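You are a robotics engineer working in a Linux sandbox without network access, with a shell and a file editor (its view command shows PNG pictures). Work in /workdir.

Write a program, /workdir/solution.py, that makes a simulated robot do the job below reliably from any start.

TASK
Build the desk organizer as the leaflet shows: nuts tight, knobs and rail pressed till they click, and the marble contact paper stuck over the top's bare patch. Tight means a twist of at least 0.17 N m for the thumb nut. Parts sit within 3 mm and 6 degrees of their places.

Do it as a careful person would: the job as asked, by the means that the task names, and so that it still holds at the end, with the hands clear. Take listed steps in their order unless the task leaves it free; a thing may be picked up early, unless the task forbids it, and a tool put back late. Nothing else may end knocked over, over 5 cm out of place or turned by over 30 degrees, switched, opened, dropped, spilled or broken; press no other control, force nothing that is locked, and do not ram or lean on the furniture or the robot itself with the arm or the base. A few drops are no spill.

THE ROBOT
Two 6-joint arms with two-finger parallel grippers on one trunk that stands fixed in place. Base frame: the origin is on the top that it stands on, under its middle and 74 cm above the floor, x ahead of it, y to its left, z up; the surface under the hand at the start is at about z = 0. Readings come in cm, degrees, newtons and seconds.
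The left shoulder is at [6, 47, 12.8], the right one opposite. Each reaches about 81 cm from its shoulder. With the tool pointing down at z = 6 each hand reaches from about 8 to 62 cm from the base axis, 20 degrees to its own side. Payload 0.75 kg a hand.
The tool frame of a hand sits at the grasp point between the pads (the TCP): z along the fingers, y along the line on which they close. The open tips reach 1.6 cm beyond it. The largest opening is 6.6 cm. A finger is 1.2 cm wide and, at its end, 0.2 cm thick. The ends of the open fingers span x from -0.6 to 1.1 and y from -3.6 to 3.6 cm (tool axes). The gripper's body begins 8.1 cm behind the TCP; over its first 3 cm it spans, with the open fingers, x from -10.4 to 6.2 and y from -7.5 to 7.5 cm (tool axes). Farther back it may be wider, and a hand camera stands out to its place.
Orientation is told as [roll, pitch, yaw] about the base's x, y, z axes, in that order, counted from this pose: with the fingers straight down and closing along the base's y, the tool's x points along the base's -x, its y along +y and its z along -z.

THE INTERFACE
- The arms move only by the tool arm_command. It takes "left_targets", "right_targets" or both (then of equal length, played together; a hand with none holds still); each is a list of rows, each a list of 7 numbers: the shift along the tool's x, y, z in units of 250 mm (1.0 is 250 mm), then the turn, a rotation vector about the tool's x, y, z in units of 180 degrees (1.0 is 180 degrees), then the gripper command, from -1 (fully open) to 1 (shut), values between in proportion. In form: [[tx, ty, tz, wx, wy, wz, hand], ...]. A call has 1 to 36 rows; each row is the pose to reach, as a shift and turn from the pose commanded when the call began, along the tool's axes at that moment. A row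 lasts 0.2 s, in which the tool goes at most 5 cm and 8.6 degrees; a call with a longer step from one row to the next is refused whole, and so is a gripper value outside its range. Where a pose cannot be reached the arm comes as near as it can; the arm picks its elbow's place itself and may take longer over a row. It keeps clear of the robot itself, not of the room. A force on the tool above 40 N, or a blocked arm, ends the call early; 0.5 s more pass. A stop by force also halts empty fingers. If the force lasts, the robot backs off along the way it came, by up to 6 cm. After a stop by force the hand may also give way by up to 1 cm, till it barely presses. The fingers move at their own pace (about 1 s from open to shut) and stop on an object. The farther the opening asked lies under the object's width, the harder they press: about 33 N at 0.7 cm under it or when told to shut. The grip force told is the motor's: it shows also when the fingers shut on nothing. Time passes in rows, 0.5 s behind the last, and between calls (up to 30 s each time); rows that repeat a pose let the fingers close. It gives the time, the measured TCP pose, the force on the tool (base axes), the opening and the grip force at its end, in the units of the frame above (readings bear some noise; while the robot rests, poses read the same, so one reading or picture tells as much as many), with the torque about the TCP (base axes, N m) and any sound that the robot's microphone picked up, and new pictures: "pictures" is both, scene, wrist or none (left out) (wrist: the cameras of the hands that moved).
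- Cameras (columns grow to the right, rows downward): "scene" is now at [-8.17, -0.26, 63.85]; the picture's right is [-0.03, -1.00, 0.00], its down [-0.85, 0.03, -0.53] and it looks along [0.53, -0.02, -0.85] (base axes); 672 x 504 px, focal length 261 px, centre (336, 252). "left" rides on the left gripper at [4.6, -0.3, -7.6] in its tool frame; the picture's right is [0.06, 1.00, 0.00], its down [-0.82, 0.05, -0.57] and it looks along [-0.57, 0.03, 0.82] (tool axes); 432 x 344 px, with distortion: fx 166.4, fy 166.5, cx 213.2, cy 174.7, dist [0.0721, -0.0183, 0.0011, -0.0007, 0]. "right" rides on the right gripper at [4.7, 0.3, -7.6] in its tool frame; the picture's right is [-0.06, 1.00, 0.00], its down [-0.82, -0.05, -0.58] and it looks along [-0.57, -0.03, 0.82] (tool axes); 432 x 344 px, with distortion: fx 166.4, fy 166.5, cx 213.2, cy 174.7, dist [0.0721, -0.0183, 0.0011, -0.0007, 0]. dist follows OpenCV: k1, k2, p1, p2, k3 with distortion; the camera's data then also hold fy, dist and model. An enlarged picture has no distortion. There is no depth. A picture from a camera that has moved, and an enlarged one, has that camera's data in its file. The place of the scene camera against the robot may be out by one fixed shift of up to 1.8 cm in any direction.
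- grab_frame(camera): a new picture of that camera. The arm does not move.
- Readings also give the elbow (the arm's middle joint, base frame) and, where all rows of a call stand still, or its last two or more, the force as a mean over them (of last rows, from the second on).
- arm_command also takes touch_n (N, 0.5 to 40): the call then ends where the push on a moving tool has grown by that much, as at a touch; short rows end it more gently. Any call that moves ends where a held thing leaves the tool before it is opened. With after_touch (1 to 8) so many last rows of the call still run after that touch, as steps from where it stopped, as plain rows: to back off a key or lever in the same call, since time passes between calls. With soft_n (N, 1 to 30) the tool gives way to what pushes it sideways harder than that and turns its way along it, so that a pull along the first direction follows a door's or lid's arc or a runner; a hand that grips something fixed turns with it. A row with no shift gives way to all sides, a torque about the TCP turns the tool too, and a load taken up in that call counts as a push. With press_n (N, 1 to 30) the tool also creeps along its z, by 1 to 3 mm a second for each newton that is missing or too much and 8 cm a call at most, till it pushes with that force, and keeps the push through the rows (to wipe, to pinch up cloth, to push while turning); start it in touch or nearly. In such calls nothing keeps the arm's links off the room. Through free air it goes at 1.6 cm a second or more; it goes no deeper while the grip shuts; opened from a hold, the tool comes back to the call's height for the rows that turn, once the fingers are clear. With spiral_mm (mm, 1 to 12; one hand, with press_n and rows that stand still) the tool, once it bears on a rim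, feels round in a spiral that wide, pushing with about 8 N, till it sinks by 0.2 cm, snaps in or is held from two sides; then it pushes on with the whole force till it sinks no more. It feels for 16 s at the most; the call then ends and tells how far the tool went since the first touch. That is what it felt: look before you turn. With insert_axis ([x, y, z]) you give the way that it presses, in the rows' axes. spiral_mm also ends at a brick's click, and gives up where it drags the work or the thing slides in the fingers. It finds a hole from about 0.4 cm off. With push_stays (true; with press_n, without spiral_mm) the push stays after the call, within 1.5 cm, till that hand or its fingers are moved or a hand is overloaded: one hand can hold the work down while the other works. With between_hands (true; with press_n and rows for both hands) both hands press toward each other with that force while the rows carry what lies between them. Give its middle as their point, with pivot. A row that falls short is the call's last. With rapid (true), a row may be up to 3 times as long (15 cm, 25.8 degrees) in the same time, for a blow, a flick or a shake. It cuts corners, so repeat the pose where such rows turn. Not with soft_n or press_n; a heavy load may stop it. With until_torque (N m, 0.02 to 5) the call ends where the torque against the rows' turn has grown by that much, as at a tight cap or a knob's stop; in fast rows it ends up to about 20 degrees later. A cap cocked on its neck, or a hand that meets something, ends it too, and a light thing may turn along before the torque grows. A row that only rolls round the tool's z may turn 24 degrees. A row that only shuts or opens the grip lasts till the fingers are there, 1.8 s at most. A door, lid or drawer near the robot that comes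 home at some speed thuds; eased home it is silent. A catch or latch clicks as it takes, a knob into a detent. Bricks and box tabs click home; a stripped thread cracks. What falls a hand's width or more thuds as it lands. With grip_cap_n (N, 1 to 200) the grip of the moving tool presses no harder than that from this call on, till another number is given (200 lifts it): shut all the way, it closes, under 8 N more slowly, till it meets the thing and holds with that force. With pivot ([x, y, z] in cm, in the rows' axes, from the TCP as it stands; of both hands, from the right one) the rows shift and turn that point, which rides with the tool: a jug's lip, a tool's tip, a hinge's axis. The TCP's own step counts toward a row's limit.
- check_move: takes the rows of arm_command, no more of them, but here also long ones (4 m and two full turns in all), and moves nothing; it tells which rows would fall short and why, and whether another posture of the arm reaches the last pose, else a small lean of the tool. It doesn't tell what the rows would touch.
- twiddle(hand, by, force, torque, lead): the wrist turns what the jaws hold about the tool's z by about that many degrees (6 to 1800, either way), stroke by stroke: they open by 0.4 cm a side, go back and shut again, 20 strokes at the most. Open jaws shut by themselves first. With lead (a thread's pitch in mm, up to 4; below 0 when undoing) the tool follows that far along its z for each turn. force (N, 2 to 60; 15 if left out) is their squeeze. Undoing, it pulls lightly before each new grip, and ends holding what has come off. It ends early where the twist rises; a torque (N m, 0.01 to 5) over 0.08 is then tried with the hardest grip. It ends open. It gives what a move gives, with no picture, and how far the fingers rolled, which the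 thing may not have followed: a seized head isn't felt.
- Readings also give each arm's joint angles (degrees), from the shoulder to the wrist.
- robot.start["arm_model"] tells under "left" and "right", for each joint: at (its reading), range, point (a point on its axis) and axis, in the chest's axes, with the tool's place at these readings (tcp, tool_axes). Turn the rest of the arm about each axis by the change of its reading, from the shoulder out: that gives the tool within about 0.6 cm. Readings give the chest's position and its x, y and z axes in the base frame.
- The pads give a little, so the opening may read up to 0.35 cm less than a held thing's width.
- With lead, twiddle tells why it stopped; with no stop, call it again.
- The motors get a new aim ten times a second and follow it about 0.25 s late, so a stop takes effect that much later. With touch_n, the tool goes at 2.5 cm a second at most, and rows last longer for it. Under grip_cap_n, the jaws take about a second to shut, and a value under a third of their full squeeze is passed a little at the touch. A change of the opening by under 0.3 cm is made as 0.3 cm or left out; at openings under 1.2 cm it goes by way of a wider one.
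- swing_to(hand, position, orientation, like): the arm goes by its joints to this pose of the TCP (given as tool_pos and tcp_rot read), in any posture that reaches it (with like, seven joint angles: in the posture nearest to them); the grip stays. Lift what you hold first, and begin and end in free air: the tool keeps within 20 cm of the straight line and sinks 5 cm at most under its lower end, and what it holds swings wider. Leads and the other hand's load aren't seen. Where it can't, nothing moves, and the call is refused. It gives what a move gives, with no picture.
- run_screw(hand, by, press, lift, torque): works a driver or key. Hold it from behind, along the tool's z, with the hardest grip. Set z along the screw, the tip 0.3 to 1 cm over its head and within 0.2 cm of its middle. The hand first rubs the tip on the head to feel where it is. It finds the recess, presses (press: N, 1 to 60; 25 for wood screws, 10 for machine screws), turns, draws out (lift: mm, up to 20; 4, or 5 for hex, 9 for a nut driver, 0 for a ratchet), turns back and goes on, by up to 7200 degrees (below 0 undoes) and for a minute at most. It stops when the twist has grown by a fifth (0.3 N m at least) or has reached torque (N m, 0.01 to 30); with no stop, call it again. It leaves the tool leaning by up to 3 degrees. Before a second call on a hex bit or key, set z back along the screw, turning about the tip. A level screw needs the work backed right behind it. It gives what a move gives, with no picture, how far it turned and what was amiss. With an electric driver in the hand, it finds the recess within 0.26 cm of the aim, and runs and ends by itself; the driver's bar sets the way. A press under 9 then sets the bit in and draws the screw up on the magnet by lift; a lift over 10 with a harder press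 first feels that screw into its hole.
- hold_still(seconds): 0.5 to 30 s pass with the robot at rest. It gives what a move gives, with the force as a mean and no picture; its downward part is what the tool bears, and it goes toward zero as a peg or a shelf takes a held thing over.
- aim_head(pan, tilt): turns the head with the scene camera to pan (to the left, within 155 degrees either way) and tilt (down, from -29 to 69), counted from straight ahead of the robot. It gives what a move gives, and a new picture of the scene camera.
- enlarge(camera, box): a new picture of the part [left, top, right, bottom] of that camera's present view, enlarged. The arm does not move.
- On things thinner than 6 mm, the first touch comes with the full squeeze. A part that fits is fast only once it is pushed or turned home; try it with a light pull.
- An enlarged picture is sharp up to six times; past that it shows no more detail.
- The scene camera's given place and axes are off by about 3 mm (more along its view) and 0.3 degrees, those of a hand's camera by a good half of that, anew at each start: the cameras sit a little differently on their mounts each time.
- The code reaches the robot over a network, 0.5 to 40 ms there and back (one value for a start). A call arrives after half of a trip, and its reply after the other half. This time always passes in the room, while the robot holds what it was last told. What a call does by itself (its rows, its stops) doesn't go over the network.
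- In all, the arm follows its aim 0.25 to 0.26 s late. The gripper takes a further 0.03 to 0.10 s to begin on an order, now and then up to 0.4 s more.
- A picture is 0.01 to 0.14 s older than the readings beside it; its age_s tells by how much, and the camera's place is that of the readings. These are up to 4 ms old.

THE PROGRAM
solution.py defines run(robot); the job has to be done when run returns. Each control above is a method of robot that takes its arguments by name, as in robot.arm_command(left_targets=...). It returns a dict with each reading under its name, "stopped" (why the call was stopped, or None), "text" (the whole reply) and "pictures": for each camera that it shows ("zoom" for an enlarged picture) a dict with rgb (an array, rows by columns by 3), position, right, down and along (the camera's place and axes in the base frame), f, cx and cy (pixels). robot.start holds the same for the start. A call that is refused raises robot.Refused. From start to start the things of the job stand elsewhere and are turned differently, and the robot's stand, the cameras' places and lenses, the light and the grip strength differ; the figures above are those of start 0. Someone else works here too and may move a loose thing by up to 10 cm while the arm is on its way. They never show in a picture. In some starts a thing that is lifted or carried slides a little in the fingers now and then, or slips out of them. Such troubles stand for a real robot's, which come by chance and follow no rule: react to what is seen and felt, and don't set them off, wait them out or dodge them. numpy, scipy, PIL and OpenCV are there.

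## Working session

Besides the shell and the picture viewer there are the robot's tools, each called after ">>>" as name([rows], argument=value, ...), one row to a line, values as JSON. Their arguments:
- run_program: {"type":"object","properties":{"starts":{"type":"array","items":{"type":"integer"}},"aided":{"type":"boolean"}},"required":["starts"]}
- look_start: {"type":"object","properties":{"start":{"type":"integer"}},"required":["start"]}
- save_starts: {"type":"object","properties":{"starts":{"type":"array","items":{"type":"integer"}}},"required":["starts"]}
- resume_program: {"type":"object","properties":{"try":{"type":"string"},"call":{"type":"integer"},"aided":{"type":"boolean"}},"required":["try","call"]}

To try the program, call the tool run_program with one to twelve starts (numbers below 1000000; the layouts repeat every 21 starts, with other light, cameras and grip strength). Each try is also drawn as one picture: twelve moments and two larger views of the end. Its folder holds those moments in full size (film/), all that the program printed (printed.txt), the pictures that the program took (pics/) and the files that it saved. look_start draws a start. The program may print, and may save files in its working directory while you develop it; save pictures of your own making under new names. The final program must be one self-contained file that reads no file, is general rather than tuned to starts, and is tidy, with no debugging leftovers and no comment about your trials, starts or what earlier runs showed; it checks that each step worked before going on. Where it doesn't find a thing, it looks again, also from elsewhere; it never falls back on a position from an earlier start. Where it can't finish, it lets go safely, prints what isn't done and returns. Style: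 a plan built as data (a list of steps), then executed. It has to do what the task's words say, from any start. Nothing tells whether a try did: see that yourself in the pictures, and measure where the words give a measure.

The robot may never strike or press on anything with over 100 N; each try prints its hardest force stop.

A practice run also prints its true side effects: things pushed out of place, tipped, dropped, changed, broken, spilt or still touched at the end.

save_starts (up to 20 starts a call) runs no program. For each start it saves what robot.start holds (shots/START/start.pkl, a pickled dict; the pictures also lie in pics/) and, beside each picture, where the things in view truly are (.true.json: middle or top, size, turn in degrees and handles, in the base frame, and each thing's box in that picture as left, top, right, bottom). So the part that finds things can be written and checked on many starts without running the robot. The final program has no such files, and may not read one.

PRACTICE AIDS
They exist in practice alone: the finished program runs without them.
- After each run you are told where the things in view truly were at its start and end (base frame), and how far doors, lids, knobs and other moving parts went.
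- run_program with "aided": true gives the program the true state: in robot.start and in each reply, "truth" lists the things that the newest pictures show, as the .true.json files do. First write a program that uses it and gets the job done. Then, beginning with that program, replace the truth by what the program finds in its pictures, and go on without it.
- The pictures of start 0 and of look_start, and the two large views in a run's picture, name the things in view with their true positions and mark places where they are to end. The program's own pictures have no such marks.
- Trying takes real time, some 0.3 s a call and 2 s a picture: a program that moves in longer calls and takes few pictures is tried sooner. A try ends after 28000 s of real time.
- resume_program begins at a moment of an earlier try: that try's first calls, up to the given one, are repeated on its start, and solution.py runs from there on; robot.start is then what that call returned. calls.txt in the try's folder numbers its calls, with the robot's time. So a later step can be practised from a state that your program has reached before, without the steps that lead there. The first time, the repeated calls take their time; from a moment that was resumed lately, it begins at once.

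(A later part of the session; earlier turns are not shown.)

```bash
cd /workdir; wc -l src/*.py; ls runs | tail -15; df -h . | tail -1; cat notes.sh; cat src/h_steps.py
```

```text
   198 src/a_geom.py
   276 src/b_vision.py
   193 src/c_parts.py
   276 src/d_arm.py
   390 src/e_shop.py
   166 src/e_survey.py
   224 src/f_plan.py
   214 src/g_skills.py
   498 src/h_steps.py
  2435 total
046_start1
047_start0
048_start0
049_start11
049_start12
049_start13
049_start14
049_start19
049_start2
049_start3
049_start4
049_start5
049_start6
049_start7
049_start8
/dev/vda        252G   15G   67G  18% /
# notes.sh FROM TO RUN...
a=$1;b=$2;shift;shift
for d in "$@"; do echo == $d; awk -v a=$a -v b=$b 'BEGIN{k=a} /^####/{k=$2} k>=a&&k<=b' runs/$d/notes.txt | grep -vE '^cal|^errors|\[fit|^(left|right)_|^chest|^head|  measure|^ *~|^ *\^|^$|Traceback|devrun|step.skill|raise Tr' | sed 's/  */ /g;s/\[ /[/g;s/ \]/]/g;s/\b0\./\./g' | cut -c1-170; done
from g_skills import *


# ----------------------------------------------------------------------------
# The steps of the leaflet.
# ----------------------------------------------------------------------------

TIGHT = 0.17
ROLL_FRICTION = 0.13


def survey(desk, _kind, _seat):
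    """Finds the things on the desk, and calibrates the cameras and the arms on the base."""
    for arm in desk.arms:
        arm.swing(Arm.REST)
    desk.scene = desk.robot.aim_head(pan=0, tilt=55)["pictures"]["scene"]
    desk.parts = [desk.base]
    view = desk.overview()
    find_base(desk, view)
    desk.calibrate([])
    view.pose = desk.scene_pose()
    hunt(desk, view, [None], THINGS)
    desk.fixtures += [(pose(bag.pose[:3, 3]) @ place, half) for bag in desk.of_kind("bag") for place, half in SURROUNDINGS]
    desk.calibrate(desk.arms)
    if not desk.measure([desk.look(desk.base.corners())], {desk.base: 0.2}, 0.75):
        raise Trouble("the base has moved")


def best_base_pose(desk):
    """Where the base had best stand so that the arms can bring every part to it."""
    model = copy.copy(desk)
    model.base, roof = Part("base", desk.base.pose), Part("top", np.eye(4), TOP_SEAT)
    model.parts = furniture = desk.of_kind(*FURNITURE)
    places, halves = zip(*model.blocks(), *desk.fixtures)
    jobs = [(step, part, all_stops(model, part, take_site(part), desk.arms, 9.0))
            for step in PLAN if step.bring in (fit_wall, fit_top, lay_paper, fit_rail) for part in desk.of_kind(step.kind)[:1]]

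    def guess(T):
        room = distances(desk.base.corners(T), places, halves).min()
        return norm([(T[0, 3] - 30) / 5, (T[1, 3] - 1) / 8]) + 2 * ramp(room, 2.5, 0) ** 2 + 30 * (room < 0.7)

    def trial(T):
        model.parts = [*furniture, model.base, roof]
        model.set_base(T)
        fronts = [all_stops(model, Part(step.kind, lifted(T, 99)), seat_site(step.kind, T @ step.seat), desk.arms, 0.0)
                  for step in PLAN if step.bring in (fit_drawer, fit_knob)]
        costs = [stops[0].cost / 2 if stops else 25 for stops in fronts]
        for step, part, takes in jobs:
            model.parts = [*furniture, model.base] + [roof] * (step.kind not in PANELS)
            costs.append(min(direct_leg(model, part, takes, seat_site(step.kind, T @ step.seat))[0], 9 if step.kind == "rail" else 25))
        note('trial', T[:2, 3], yaw_of(T), np.array(costs))
        return sum(costs) + (0 if T is desk.base.pose else 4 + guess(T) / 2 + abs(yaw_of(T) + 90) / 20)

    options = [(trial(desk.base.pose) + 20 * (abs(wrap(yaw_of(desk.base.pose) + 70)) > 45), desk.base.pose)]
    for yaw in (-90, -75, -60, -45) if options[0][0] > 16 else ():
        T = min((flat_pose(x, y, yaw) for x in range(18, 35) for y in range(-12, 9)), key=guess)
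        options.append((trial(T), T))
    return min(options, key=lambda option: option[0])[1]


def set_out_base(desk, kind, _seat):
    target = best_base_pose(desk)
    if target is not desk.base.pose:
        set_down(desk, *fetch(desk, kind, seat_site(kind, target)))
    desk.clear_view()
    if not desk.measure([desk.look(desk.base.corners(), border=2)], {desk.base: 1.5}):
        raise Trouble("the base is not where it was put")


def fit_wall(desk, kind, seat):
    """Dips one corner into the slot, draws it against the slot's side and then its end, and lowers the other corner."""
    job = Fitting(desk, kind, desk.base, seat)
    arm, half = job.arm, SHAPES[kind].boxes[0][1]
    signs = np.array([-1 if apply(job.stop.hold.tool, PAD)[0] > 0.5 else 1, np.sign(job.stop.spin[1, 1]), 1])
    corner = half * signs * [1, 1, -1]

    def tipped(x, y, z, lean, dip):
        return (pose(signs * [x, y, z + SLOT_DEPTH]) @ turn_about(corner, EY, signs[0] * dip)
                @ turn_about(corner, EX, -signs[1] * lean))

    # The long back panel turns level in the fingers as it goes down, so there the hand keeps some of its dip.
    dip, (inset, slide, kept) = 4, (-0.3, 0.5, 0.0) if kind == "upright" else (-0.2, 0.55, 2.0)
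    arm.move(job.tool(tipped(-0.45, inset, 1.5, WALL_LEAN, dip)), rest=1)
    job.watch(job.part.corners(shift(z=0.8)), job.place[:3, 1])
    for beyond, farther in ((0.3, 0.0), (0.45, 0.3), (0.2, -0.1), (0.35, 0.5)):
        for doubt, height in ((1.3, 0.5), (0.3, 0.2)):
            job.look(doubt)
            job.line_up(tipped(-0.45, inset, height, WALL_LEAN, dip), 0.08, point=corner)
        job.line_up(tipped(-0.45, inset, -0.22, WALL_LEAN, dip), 0.15, 1.5, corner)
        note('    way', 'dipped', (job.offset(corner) - SLOT_DEPTH * EZ) * signs)
        way = [(-0.45, beyond, -0.5, WALL_LEAN, dip)] * 2 + [(-0.45, 0.15, -0.6, 1, dip)]
        way += [(slide + farther, 0, -0.5, 0, dip), (slide + farther, 0, -0.6 - 0.1 * kept, 0, (dip + kept) / 2)]
        way += [(x, 0, z - 0.2 * kept, 0, kept) for x, z in ((0.3, -0.8), (0.1, -0.95), (0.1, -0.7))]
        for point in way:
            arm.move(job.tool(tipped(*point)), speed=2)
            note('    way', point, (job.offset(corner) - SLOT_DEPTH * EZ) * signs)
        desk.put(job.part, job.part.pose @ twist(twist_of(inv(job.part.pose) @ job.place) * [0, 0, 1, 0, 1, 0]))
        job.look(0.8)
        note('  down', job.offset(corner) * signs, job.offset(corner * [-1, 1, 1]) * signs)
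        if max(job.offset(corner * [k, 1, 1])[2] for k in (-1, 1)) < 0.35:
            return job.let_go()
        TRUTH(desk, kind)
        arm.move(lifted(arm.tool, 1.5), job.tool(tipped(-0.45, inset, 1.0, WALL_LEAN, dip)), rest=1, speed=4)
    raise Trouble(f"the {kind} does not go into its slot")


def dab(desk, top, spots, depth=0.4):
    """Presses the shut fingertips on these spots of the top, one after the other."""
    middle = np.append(np.mean(spots, axis=0), 0.4)
    moves = [pose(top.pose[:3, :3] @ (np.append(spot, 0.4) - middle)) for spot in spots]
    stop = reach_for(desk, top, touches(middle, -EZ, (0, 12, 24)),
                     [pose(1.15 * move[:3, 3] + EZ) for move in sorted(moves, key=lambda move: -norm(move[:3, 3]))[:4]])
    desk.measure([desk.look(top.corners(), eye) for eye in (stop.arm, None)], {desk.base: 0.6} | ({top: 0.5} if top.seat[2, 3] > ROOF - 0.2 else {}))
    stop.arm.move(*(lifted(move @ top.pose @ stop.hold.tool, height) for move in moves
                    for height in (0.6, 0.6, -depth, -depth, 0.6)), stop.arm.exit, speed=9, rest=1)
    return [desk.look(top.corners(), eye) for eye in (stop.arm, None)]


def fit_top(desk, kind, seat):
    """Threads the top onto the studs, front edge down, and lets it slide off the fingers."""
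    job = Fitting(desk, kind, desk.base, seat)
    job.arm.move(job.tool(shift(z=3.0) @ turn(EX, 8)), rest=1)
    job.watch(np.vstack([job.part.corners(shift(z=2.0)), desk.base.corners(inv(seat))]), job.place[:3, 0])
    job.eyes = [job.helper, None] if job.helper in job.eyes else [None]
    job.look(1.3)
    for radius in (0.08, 0.25, 0.4):
        job.line_up(shift(z=2.1) @ turn(EX, 8), 0.05, 0.3)
        job.look()
        job.line_up(shift(z=2.1) @ turn(EX, 8), 0.05, 0.3)
        circle = [pose(apply(spin, [radius, 0, 1.5])) @ turn(EX, 8) for spin in spins(8)]
        way = [shift(z=1.5) @ turn(EX, 8), *circle, shift(z=1.15) @ turn(EX, 10)]
        job.arm.move(*(job.tool(move) for move in way), speed=2)
        job.look(0.5)
        note('  studs', [job.offset(k * STUD_X * EX).round(2) for k in (-1, 1)])
        if max(job.offset(k * STUD_X * EX)[2] for k in (-1, 1)) < 1.6:
            return job.let_go(shift(z=0.4))
        job.arm.move(lifted(job.arm.tool, 1.2), speed=3, rest=1)
        job.look(0.8)
    raise Trouble("the top does not go onto the studs")


def seat_top(desk, kind, seat):
    top = desk.seated(kind, seat)
    TRUTH(desk, kind)
    views = dab(desk, top, [(0, 2), (-5, 0), (5, 0)], 0.5 + (top.seat - seat)[2, 3])
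    desk.put(top, desk.base.pose @ seat)
    desk.measure(views, {desk.base: 0.4, top: 0.4})


def regrip(arm, middle, angle):
    """Takes hold of a nut anew, with the wrist rolled to this angle."""
    if arm.width < 2.1:
        raise Trouble("the fingers came off the nut")
    arm.grip(NUT_HOLD.opening)
    arm.roll(angle - arm.rolled)
    arm.settle(frame(middle, -EZ, arm.tool[:3, 1]), np.zeros(3), tolerance(EZ, 0.1, 0.15, 1.5), 3)
    if arm.grip(0.0) < 2.1:
        raise Trouble("the fingers missed the nut")


def wind(arm, strokes):
    """Turns the nut between the fingers clockwise, in short bites once it resists. Tells whether it came up tight."""
    middle, free, bites = arm.tool[:3, 3].copy(), [ROLL_FRICTION] * 5, []
    for _ in range(strokes):
        regrip(arm, middle, 90 * (len(bites) % 2) - 160)
        middle[2] = max(middle[2] - 0.07, ROOF + NUT_HOLD.tool[2, 3] - 0.1)
        if bites:
            middle[:2] = arm.tool[:2, 3]
        while arm.rolled < 125:
            torque = arm.roll(39.5)[arm.name + "_torque"][2]
            if torque > np.median(free) + 0.7 * TIGHT:
                bites.append(torque - np.median(free))
                note('  bite', arm.name, arm.rolled, np.median(free), bites[-1], arm.width, arm.tool[:3, 3] - middle, arm.heard)
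                break
            free = [*free, torque][:13]
        if np.greater(bites, 1.15 * TIGHT).sum() >= 6:
            return True
    return False


def start_nut(desk, kind, seat):
    """Sets a nut on its stud and runs it most of the way down; one nut tightened alone would lever the top up."""
    job = Fitting(desk, kind, desk.base, seat)
    job.hover(STUD_TOP - ROOF + 0.2, border=5)
    job.feel_in(STUD_TOP - ROOF, 0.3)
    job.release(shift(z=0.2))
    wind(job.arm, 4)
    job.let_go(shift(z=0.2))


def tighten_nuts(desk, kind, _seat):
    """Each hand takes a nut. While one turns, the other holds the organizer, with its long side turned away."""
    nuts, angles = sorted(desk.of_kind(kind), key=lambda nut: -nut.pose[1, 3]), {}
    for arm, nut, other in zip(desk.arms, nuts, nuts[::-1]):
        desk.put(nut, pose(nut.pose[:3, 3]))
        reach_for(desk, nut, [NUT_HOLD], arms=[arm])
        desk.measure([desk.look(nut.corners(), eye, 5) for eye in (arm, None)], {desk.base: 0.5, nut: 0.5})
        x, y, _ = apply(inv(arm.tool), other.pose[:3, 3])
        arm.hold, angles[arm] = NUT_HOLD, np.clip(wrap(arm.rolled + np.degrees(np.arctan2(y, x))), -155, 155)
        arm.roll(angles[arm] - arm.rolled)
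        T = frame(apply(nut.pose, NUT_HOLD.tool[:3, 3]), -EZ, arm.tool[:3, 1])
        arm.exit = lifted(T, 3)
        arm.move(T, speed=4)
        arm.settle(T, np.zeros(3), tolerance(EZ, 0.06, 0.1, 1.0))
        arm.grip(0.0)
    for arm in desk.arms:
        middle = np.append(arm.tool[:2, 3], ROOF + NUT_HOLD.tool[2, 3])
        if not wind(arm, 25):
            raise Trouble("a nut does not come up tight")
        regrip(arm, middle, angles[arm])
    for arm, nut in zip(desk.arms, nuts):
        nut.seat[2, 3] = ROOF
        let_go(desk, arm, nut)


def lay_paper(desk, kind, seat):
    """Trails the sheet onto the top on its far edge, where the glue does not take, and keeps it in line while tipping it flat."""
    job = Fitting(desk, kind, desk.seated("top", TOP_SEAT), inv(TOP_SEAT) @ seat)
    arm = job.arm
    job.part.grasp = inv(lifted(job.stop.tool, -1.2)) @ job.place
    arm.move(*(job.tool(move) for move in TRAIL[::-1]), speed=6, rest=2)
    job.watch(job.part.corners(TRAIL[0]), EZ)
    job.eyes = [job.helper, None] if job.helper in job.eyes else [None]
    job.look(1.2)
    job.line_up(TRAIL[0], 0.05, 0.3, PAPER_EDGE)
    for angle in (13, 11, 9, 7, 5.2, 3.5):
        job.look()
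        arm.take_stock()
        arm.move(job.tool(page(angle)), speed=1, rest=1)
        note('   page', angle, job.offset(PAPER_EDGE), twist_of(inv(job.place) @ job.part.pose)[3:])
    for _ in range(3):
        job.look()
        if max(norm(job.offset(PAPER_EDGE + x * EX)[:2]) for x in (-7, 7)) < 0.17:
            break
        job.line_up(page(4), 0.05, 0.4, PAPER_EDGE)
    TRUTH(desk, kind)
    for angle in (1.5, -1.5):
        arm.take_stock()
        arm.move(job.tool(page(angle)), speed=0.6, rest=2)
        note('   page', angle, job.offset(PAPER_EDGE), twist_of(inv(job.place) @ job.part.pose)[3:])
    job.release()
    job.part.fast = True
    arm.opening, arm.exit = 1.2, None
    arm.move(lifted(arm.tool, 0.2), rest=3)
    arm.back_off(3.5)


def smooth_paper(desk, _kind, _seat):
    """Dabs the sheet down all over, from the middle outwards."""
    spots = [(side * x, PATCH_Y + y) for side in (-1, 1) for x in np.linspace(0.8, 7, 5) for y in (-1.8, 1.8)]
    dab(desk, desk.seated("top", TOP_SEAT), spots)


def fit_rail(desk, kind, seat):
    job = Fitting(desk, kind, desk.seated("top", TOP_SEAT), inv(TOP_SEAT) @ seat)
    job.hover(PEG + 0.2, angle=0.25)
    job.feel_in(PEG, 0.22, wiggle=0.6)
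    job.part.fast = press(job.arm, PAD, -EZ, (8, 14))
    job.let_go(shift(z=0.1))


def click_rail(desk, kind, seat):
    """The bar would slip in the fingers before the pegs click, so the shut tips press on its middle, crosswise."""
    rail = desk.seated(kind, seat)
    if rail.fast:
        return
    stop = reach_for(desk, rail, [hold for hold in touches([0, 0, 4.1], -EZ, (0, 12, 24)) if abs(hold.tool[1, 0]) > 0.97])
    arm, arm.heard = stop.arm, ""
    desk.measure([desk.look(rail.corners(), eye, 3) for eye in (arm, None)], {desk.base: 0.5, rail: 0.2})
    T = rail.pose @ stop.hold.tool
    arm.move(lifted(T, 0.5), speed=5)
    arm.settle(lifted(T, 0.3), TIP, tolerance(EZ, 0.07, 0.15, 1.5))
    arm.nudge(TIP, [-0.6 * EZ], tolerance(EZ, 0.03, 0.1, 2.0))
    rail.fast = press(arm, TIP, -EZ, (10, 17, 23, 28, 33, 38, 42))
    arm.back_off(3)
    if not rail.fast:
        raise Trouble("the rail did not click")
    desk.put(rail, desk.base.pose @ seat)


def fit_drawer(desk, kind, seat):
    """Steers one back corner into the bay, then the other, and slides the drawer in as far as the fingers allow."""
    job = Fitting(desk, kind, desk.base, seat)
    arm, corner = job.arm, np.array([3.5, 0, -4.85])
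    arm.move(job.tool(shift(0, 0.5, 11.2)), rest=1)
    job.watch(job.part.corners(shift(z=8)), EZ)
    job.look(0.8)

    def steered(x, z, yaw):
        return shift(x, 0.3, z) @ turn_about(corner, EY, yaw)

    job.line_up(steered(-0.2, 10.1, 5), 0.06, point=corner)
    job.look()
    way = [(-0.2, 9.3, 5)] * 2 + [(0.15, 9.3, 5)] * 2 + [(0.15, 8.3, 4), (0.05, 7.3, 0)]
    end = (inv(job.place) @ job.stop.place)[2, 3]
    arm.move(*(job.tool(steered(*point)) for point in way), speed=2.5)
    job.look(0.4)
    if job.offset()[2] > 8.2:
        raise Trouble("the drawer caught on its bay")
    arm.move(job.tool(shift(0, 0.15, end)), speed=4)
    job.let_go(shift(z=job.offset()[2]))


def shut_drawer(desk, kind, seat):
    """Pushes with the fingertips: upright while the drawer is far out, then slanting to get under the top's edge."""
    drawer, outward = desk.seated(kind, seat), -desk.base.pose[:3, 1]
    for height, leans, short in ((0.2, (60, 70), 2.2), (-1.3, (40, 50, 60), -0.3)):
        out = (inv(seat) @ drawer.seat)[2, 3]
        if short > 0 and out < short + 1:
            continue
        way = [pose((max(short, 0) - out) * outward), pose(outward)]
        stop = reach_for(desk, drawer, touches([0, height, 4.85], -EZ, leans), way, lead=pose(outward))
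        desk.measure([desk.look(desk.base.corners(), eye) for eye in (stop.arm, None)], {desk.base: 0.5})
        T = desk.base.pose @ seat @ shift(z=short) @ stop.hold.tool
        stop.arm.move(pose(outward) @ drawer.pose @ stop.hold.tool, T, T, pose(outward) @ T, speed=4)
        stop.arm.back_off(3)
        desk.put(drawer, desk.base.pose @ seat @ shift(z=max(short + 0.3, 0)))


def fit_knob(desk, kind, seat):
    """Presses a knob into a drawer while the other hand holds the organizer down."""
    drawer, top = desk.seated("drawer", seat), desk.of_kind("top")[0]
    job = Fitting(desk, kind, drawer, shift(z=4.85 - PEG))
    job.hover(PEG + 0.25, angle=1.0)
    stop = reach_for(desk, top, touches([seat[0, 3] - MIDDLE, 0.5, 0.4], -EZ, (0, 15, 30)), arms=[job.helper])
    job.helper.move(lifted(stop.tool, -0.1), speed=3)
    job.helper.push(TIP, -28 * EZ)
    job.eyes = [job.arm, None, job.helper]
    job.look()
    job.line_up(shift(z=PEG + 0.2), 0.035, 1.0)
    job.feel_in(PEG, 0.2)
    job.part.fast = press(job.arm, job.part.grasp[:3, 3], -job.place[:3, 2], (6, 10, 14, 17, 20, 23))
    job.look()
    if not job.part.fast:
        raise Trouble("the knob did not click")
    job.let_go()
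    job.helper.move(job.helper.exit)


def fit_cup(desk, kind, seat):
    job = Fitting(desk, kind, desk.base, seat)
    job.hover(DECK - seat[2, 3] + 0.2)
    job.feel_in(DECK - seat[2, 3], 0.25)
    job.let_go()


# ----------------------------------------------------------------------------
# The plan, and its execution.
# ----------------------------------------------------------------------------

@dataclass
class Step:
    """bring takes a part of this kind to its seat on the base, finish does the rest; then it may be so many cm proud."""
    name: str
    kind: str = None
    seat: np.ndarray = None
    bring: object = None
    finish: object = None
    proud: float = 0.3


SIDES = (("left", -1), ("right", 1))
BAYS = [(side, shift(MIDDLE + 4 * k, -0.2, DECK + 2.35) @ turn(EX, 90)) for side, k in SIDES]
PLAN = [
    Step("look over the desk", finish=survey),
    Step("set out the base", "base", finish=set_out_base),
    *(Step(f"fit the {side} upright", "upright", flat_pose(MIDDLE + 8 * k, -0.4, -90 if k < 0 else 90, 3.8), fit_wall)
      for side, k in (("left", -1), ("middle", 0), ("right", 1))),
    Step("fit the back panel", "back", shift(MIDDLE, 4.9, 3.8), fit_wall),
    Step("lay the top on", "top", TOP_SEAT, fit_top, seat_top),
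    *(Step(f"start the {side} nut", "nut", shift(MIDDLE + k * STUD_X, 0, ROOF), start_nut, proud=1.2) for side, k in SIDES),
    Step("tighten the nuts", "nut", finish=tighten_nuts),
    Step("stick the paper over the patch", "paper", shift(MIDDLE, PATCH_Y, ROOF), lay_paper, smooth_paper),
    Step("press the rail in", "rail", shift(MIDDLE, RAIL_Y, ROOF - PEG), fit_rail, click_rail),
    *(Step(f"slide the {side} drawer in", "drawer", bay, fit_drawer, shut_drawer) for side, bay in BAYS),
    *(Step(f"press the {side} knob in", "knob", bay @ shift(z=4.85 - PEG), fit_knob) for side, bay in BAYS),
    Step("set the tall cup in", "tall cup", shift(12.5, 2.9, 1.0), fit_cup),
    Step("set the short cup in", "short cup", shift(12.5, -2.9, 1.0), fit_cup),
]


def misfit(part, seat):
    """How far a part is beside its seat and proud of it, and how much it is tilted."""
    off = inv(seat) @ part.seat
    return norm(off[:2, 3]), off[2, 3], angle_between(off[:3, 2], EZ)


def inspect(desk, step, proud):
    """Raises Trouble unless the step's part is seen in its seat. One that has missed it counts as loose again."""
    desk.clear_view()
    part = desk.seated(step.kind, step.seat)
    believed, limits = part.seat, (0.3 if part.kind == "paper" else 0.45, proud, 3 + 10 * proud)
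    views = [desk.look(part.corners(), border=6)]
    fine = desk.measure(views, {desk.base: 0.6, part: 0.5}) and np.less(misfit(part, step.seat), limits).all()
    note('  sits', part.kind, np.array(misfit(part, step.seat)), part.support)
    desk.put(part, desk.base.pose @ believed)
    if fine:
        return
    check_base(desk)
    views = [desk.look(part.corners(), border=6)]
    for arm in desk.nearest_arms(part.corners()):
        if desk.watch(arm, part.corners(), desk.base.pose[:3, 0 if part.kind == "upright" else 1]):
            views.append(desk.look(part.corners(), arm, 6))
            desk.retire(arm)
            break
    for seat, doubt in [(believed, 0.5)] + [(believed @ shift(z=out), 1.5) for out in (0, 2.5, 5)]:
        desk.put(part, desk.base.pose @ seat)
        if desk.measure(views, {desk.base: 0.6, part: doubt}):
            beside, above, tilt = misfit(part, step.seat)
            note('  sits2', part.kind, np.array(misfit(part, step.seat)), part.support)
            if np.less((beside, above, tilt), limits).all():
                return
            if not part.fast and (beside > 0.6 or not step.finish):
                part.seat = None
            raise Trouble(f"the {part.kind} sits {10 * np.hypot(beside, above):.0f} mm and {tilt:.0f} degrees off its place")
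    desk.put(part, desk.base.pose @ believed)
    if not part.fast:
        desk.parts.remove(part)
        find(desk, part.kind)
        desk.parts += [part] * (missing(desk, part.kind) > 0)
    raise Trouble(f"the {part.kind} is not to be seen in its place")


def perform(desk, step):
    if step.kind:
        check_desk(desk)
    if step.bring and not desk.seated(step.kind, step.seat):
        step.bring(desk, step.kind, step.seat)
    if step.bring and step.finish and not desk.seated(step.kind, step.seat).fast:
        inspect(desk, step, 8.0)
    if step.finish:
        step.finish(desk, step.kind, step.seat)
    if step.bring:
        inspect(desk, step, step.proud)


def withdraw(desk):
    """Takes both hands out of the work, with whatever they still hold."""
    for arm in desk.arms:
        with contextlib.suppress(Trouble, desk.robot.Refused):
            if arm.held and arm.grip(0.0) < arm.hold.width / 2 - 0.1:
                if arm.held is not desk.base:
                    desk.parts.remove(arm.held)
                arm.held = None
            if not arm.held and arm.opening == 0 and arm.width > 0.2:
                arm.grip(min(arm.width + 1.2, OPEN))
            if arm.exit is not None:
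                arm.move(arm.exit, speed=4)
    with contextlib.suppress(Trouble, desk.robot.Refused):
        desk.clear_view()


def attempt(desk, step):
    """Tries a step a few times, in other postures where there are any. Gives what was wrong in the end, or None."""
    for arm in desk.arms:
        arm.shunned = []
    for tries in itertools.count(1):
        desk.last_stop = None
        try:
            return perform(desk, step)
        except (Trouble, ValueError, desk.robot.Refused) as flaw:
            FAILED(desk, step, flaw)
            part = step.bring and desk.seated(step.kind, step.seat)
            if tries >= (2 if part and part.fast else 7):
                return flaw
            if desk.last_stop:
                desk.last_stop.arm.shunned.append(desk.last_stop.q)
        finally:
            withdraw(desk)


def empty_hands(desk):
    """Puts down whatever the hands still hold."""
    for arm in desk.arms:
        if arm.held:
            with contextlib.suppress(Trouble, desk.robot.Refused):
                park(desk, arm.held, [])
            withdraw(desk)


def run(robot):
    desk = Desk(robot)
    for k, step in enumerate(PLAN):
        flaw = attempt(desk, step)
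        if flaw:
            print(f"Not done: {step.name} ({flaw}).")
        if flaw and not (step.bring and desk.seated(step.kind, step.seat)):
            empty_hands(desk)
            for later in PLAN[k + 1:]:
                print(f"Not done: {later.name}.")
            return


def SNAP(*_):
    pass


TRUTH = FAILED = SNAP
```

```bash
cd /workdir; cat src/g_skills.py
```

```text
from f_plan import *


# ----------------------------------------------------------------------------
# Taking parts up, carrying them, and lining them up with their seats.
# ----------------------------------------------------------------------------

def approach(desk, stop, T, opening=None):
    """Travels to a pose in free air next to a stop; the hand returns there if anything goes wrong."""
    desk.last_stop, path = stop, stop.arm.follow([T], stop.q)
    if path is None:
        raise Trouble(f"the {stop.arm.name} arm does not reach that far")
    desk.travel(stop.arm, path[-1], opening, rest=1)
    stop.arm.exit = T


def pick(desk, part, stop):
    arm, hold = stop.arm, stop.hold
    desk.put(part, stop.place)
    desk.retire(arm.partner)
    approach(desk, stop, stop.tool @ shift(z=-8 if part is desk.base else -3.5), min(hold.opening + 1.5, OPEN))
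    if not desk.measure([desk.look(part.corners(), eye, 1.5) for eye in (arm, None)], {part: 1.0}):
        if part is not desk.base:
            desk.parts.remove(part)
            hunt(desk, desk.look(part.corners(), arm, 4), [arm, None], [part.kind])
        raise Trouble(f"the {part.kind} is not where it was")
    T = part.pose @ hold.tool
    arm.opening = hold.opening
    arm.move(T @ shift(z=-3), T, speed=6)
    arm.settle(T, PAD, tolerance(T[:3, 2], 0.08, 0.15, 0.7), 2)
    width = arm.grip(0.0)
    note('  gripped', part.kind, width, twist_of(inv(T) @ arm.tool))
    if abs(width - hold.width + 0.1) > 0.3:
        arm.grip(hold.opening)
        raise Trouble(f"the fingers missed the {part.kind}")
    part.grasp = twist(twist_of(inv(arm.tool) @ T) * [1, 0, 1, 0, 1, 0]) @ inv(hold.tool)
    if part is desk.base:
        part.grasp = turn_about(PAD, EX, -BASE_DROOP * hold.tool[1, 0]) @ part.grasp
    part.seat, arm.held, arm.hold, arm.exit = None, part, hold, stop.way[-1] @ T
    arm.move(*(move @ T for move in stop.way), speed=6)


def let_go(desk, arm, part):
    """Opens the fingers, wider where there is room, and draws them back."""
    roomy = [opening for opening in np.minimum(arm.hold.opening + np.array([0.7, 1.4]), OPEN)
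             if min(desk.clearances(arm, [arm.q], opening, but=[part]).values()) > 0.5]
    arm.held = arm.exit = None
    arm.grip(max(roomy, default=arm.hold.opening))
    arm.back_off(8 if part is desk.base else 3.5)


def set_down(desk, part, stop):
    arm = stop.arm
    approach(desk, stop, lifted(stop.tool, 7 if part is desk.base else 4))
    if not desk.measure([desk.look(part.corners(), eye, 1.5) for eye in (arm, None)], {part: 1.3}):
        raise Trouble(f"the {part.kind} is not in the hand")
    T = stop.place @ inv(part.grasp)
    arm.settle(lifted(T, 2), PAD, tolerance(EZ, 0.5, 0.5, 2), 2)
    arm.settle(lifted(T, 0.3), PAD, tolerance(EZ, 0.2, 0.1, 0.7), 3)
    arm.nudge(PAD, [-0.45 * EZ], tolerance(EZ, 0.03, 0.1, 0.7))
    let_go(desk, arm, part)
    desk.put(part, stop.place)


def work_space(place):
    """The box round the base, at this pose, that is to stay free of loose parts."""
    return place @ shift(y=-6), np.array([17.0, 15.0, 30.0])


def park(desk, part, avoid):
    """Puts a part, held or not, on a free spot outside these boxes."""
    arm = desk.holder(part)
    takes = [] if arm else [take for take in all_stops(desk, part, take_site(part), desk.arms, 4) if not take.blockers]
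    for spot, take in itertools.product(free_spots(desk, part, [part.pose[:3, 3]], 20, avoid), takes[:10] or [None]):
        down = (take or arm) and best_stop(desk, take.arm if take else arm, part, (take or arm).hold, spot, 5.0)
        if down and not down.blockers:
            note('park', part.kind, part.pose[:2, 3], down.place[:2, 3])
            if take:
                pick(desk, part, take)
            return set_down(desk, part, down)
    raise Trouble(f"the {part.kind} cannot be put out of the way")


def fetch(desk, kind, site):
    """Gets a loose part of this kind into a hold in which it can be left at the site. Gives the part and that stop."""
    avoid = [work_space(site.places[0] if kind == "base" else desk.base.pose)]
    for arm in desk.arms:
        if arm.held:
            fits = arm.held.kind == kind and arm.hold in site.holds
            leave = fits and best_stop(desk, arm, arm.held, arm.hold, site, 7.0 if kind in SMALL else 99.0)
            if leave and not leave.blockers:
                return arm.held, leave
            park(desk, arm.held, avoid)
    if not desk.loose(kind):
        find(desk, kind)
    for _ in range(8):
        astray = [part for part in desk.loose(kind) if gap(part.pose, site.places[0])[0] < 4]
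        legs = [(*best_leg(desk, part, site), part) for part in astray or desk.loose(kind)]
        cost, take, leave, direct, part = min(legs, key=lambda leg: leg[0], default=[None] * 5)
        if take is None:
            raise Trouble(f"no {kind} is in sight and within reach")
        note('leg', kind, direct, take.arm.name, cost, take.hold.cost, take.q, leave.q, [p.kind for p in take.blockers + leave.blockers])
        if take.blockers or leave.blockers:
            park(desk, (take.blockers + leave.blockers)[0], avoid + take.shadow() + leave.shadow())
            continue
        pick(desk, part, take)
        if direct:
            return part, leave
        set_down(desk, part, leave)
    raise Trouble(f"the {kind} cannot be brought into a good hold")


def reach_for(desk, part, holds, way=(), arms=None, lead=np.eye(4)):
    """Brings an empty hand next to the easiest of these holds on a seated part, and gives that stop."""
    stops = all_stops(desk, part, Site([part.pose], list(way), holds, beside=bool(arms)), arms or desk.arms, 0.0)
    if not stops:
        raise Trouble(f"the {part.kind} is out of reach")
    stop = stops[0]
    note('reach', part.kind, stop.arm.name, stop.cost, stop.q, [p.kind for p in stop.blockers])
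    if not arms:
        for blocker in stop.blockers:
            park(desk, blocker, [work_space(desk.base.pose), *stop.shadow()])
        desk.retire(stop.arm.partner)
    approach(desk, stop, lead @ stop.tool @ shift(z=-3), stop.hold.opening)
    return stop


def press(arm, point, way, forces):
    """Pushes harder and harder till a snap has been heard, and eases off. Tells whether it has."""
    for force in forces:
        if "snap" not in arm.heard:
            reply = arm.push(point, force * way)
            note('  press', force, arm.tool[:3, 3], reply[arm.name + '_contact_force'], arm.heard)
    arm.push(point, 0 * way)
    return "snap" in arm.heard


class Fitting:
    """A part that is fetched and held before its seat on a host. Offsets count in the seat's axes."""

    def __init__(self, desk, kind, host, seat):
        site = seat_site(kind, host.pose @ seat)
        self.part, self.stop = fetch(desk, kind, site)
        self.desk, self.host, self.arm, self.seat = desk, host, self.stop.arm, seat @ self.stop.spin
        self.helper, self.eyes, self.arm.heard = self.arm.partner, [self.arm, None], ""
        desk.retire(self.helper)
        approach(desk, self.stop, site.way[-1] @ self.stop.tool)

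    @property
    def place(self):
        return self.host.pose @ self.seat

    def tool(self, offset=np.eye(4)):
        return self.place @ offset @ inv(self.part.grasp)

    def offset(self, point=(0, 0, 0)):
        return apply(inv(self.place) @ self.part.pose, point) - point

    def watch(self, points, side):
        """Lets the other hand look on as well, if it can."""
        self.focus = apply(self.place, points)
        if self.desk.watch(self.helper, self.focus, side, beside=self.stop.path[:3]):
            self.eyes[1] = self.helper

    def look(self, doubt=0.3, border=3.5):
        views = [self.desk.look(self.focus, eye, border) for eye in self.eyes]
        for doubt in (doubt, 1.0, 2.0):
            hosts = {self.host: 0.5 * doubt} if self.host.kind == "drawer" else {}
            if self.desk.measure(views, {self.desk.base: 0.5 * doubt, **hosts, self.part: doubt}):
                return note('  seen', twist_of(inv(self.place) @ self.part.pose))
        raise Trouble(f"the {self.part.kind} or its seat is not to be seen")

    def line_up(self, offset, across, angle=0.6, point=(0, 0, 0)):
        T = self.tool(offset)
        if gap(T, self.arm.tool)[0] > 0.35:
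            self.arm.move(T, speed=5)
        self.arm.settle(T, apply(self.part.grasp, point), tolerance(self.place[:3, 2], across, 0.1, angle))
        note('  lined', twist_of(inv(self.place @ offset) @ self.part.pose))

    def hover(self, height, across=0.035, angle=0.6, border=3.5):
        """Holds the part that high over its seat, lined up by eye."""
        self.arm.move(self.tool(shift(z=height + 0.8)), rest=1)
        self.watch(self.part.corners(shift(z=height)), self.place[:3, 0] if self.part.kind == "rail" else self.arm.tool[:3, 1])
        for doubt in (1.3, 0.3):
            self.look(doubt, border)
            self.line_up(shift(z=height), across, angle)

    def feel_in(self, rim, depth, wiggle=0.0):
        """Lowers the part along its z onto the rim of its hole and circles there till it has sunk by depth."""
        axes, tip = self.place[:3, :3], self.part.grasp[:3, 3]
        weights = tolerance(axes[:, 2], 0.03, 0.1, 0.3 if wiggle else 2.0)
        self.arm.nudge(tip, [axes[:, 2] * (rim - 0.5 - self.offset()[2])], weights)
        for radius in (0.2, 0.3, 0.4, 0.5):
            note('  feel', self.offset())
            if self.offset()[2] < rim - depth:
                break
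            home = -self.offset() * [1, 1, 0] - 0.1 * EZ
            angles = np.radians(np.arange(0, 361, 45))
            circle = [np.append(axes @ (home + radius * np.array([np.cos(a), np.sin(a), 0])),
                                wiggle * np.sin(2 * a) * axes[:, 2]) for a in angles]
            self.arm.nudge(tip, circle + [axes @ home], weights)
        note('  felt', self.offset())
        if self.offset()[2] > rim - depth:
            raise Trouble(f"the {self.part.kind} did not find its way in")

    def release(self, offset=np.eye(4)):
        """Notes that the part now rests on the organizer, this far from its seat."""
        self.arm.held = None
        self.part.seat = inv(self.desk.base.pose) @ self.place @ offset
        self.desk.set_base(self.desk.base.pose)

    def let_go(self, offset=np.eye(4)):
        self.release(offset)
        let_go(self.desk, self.arm, self.part)
```

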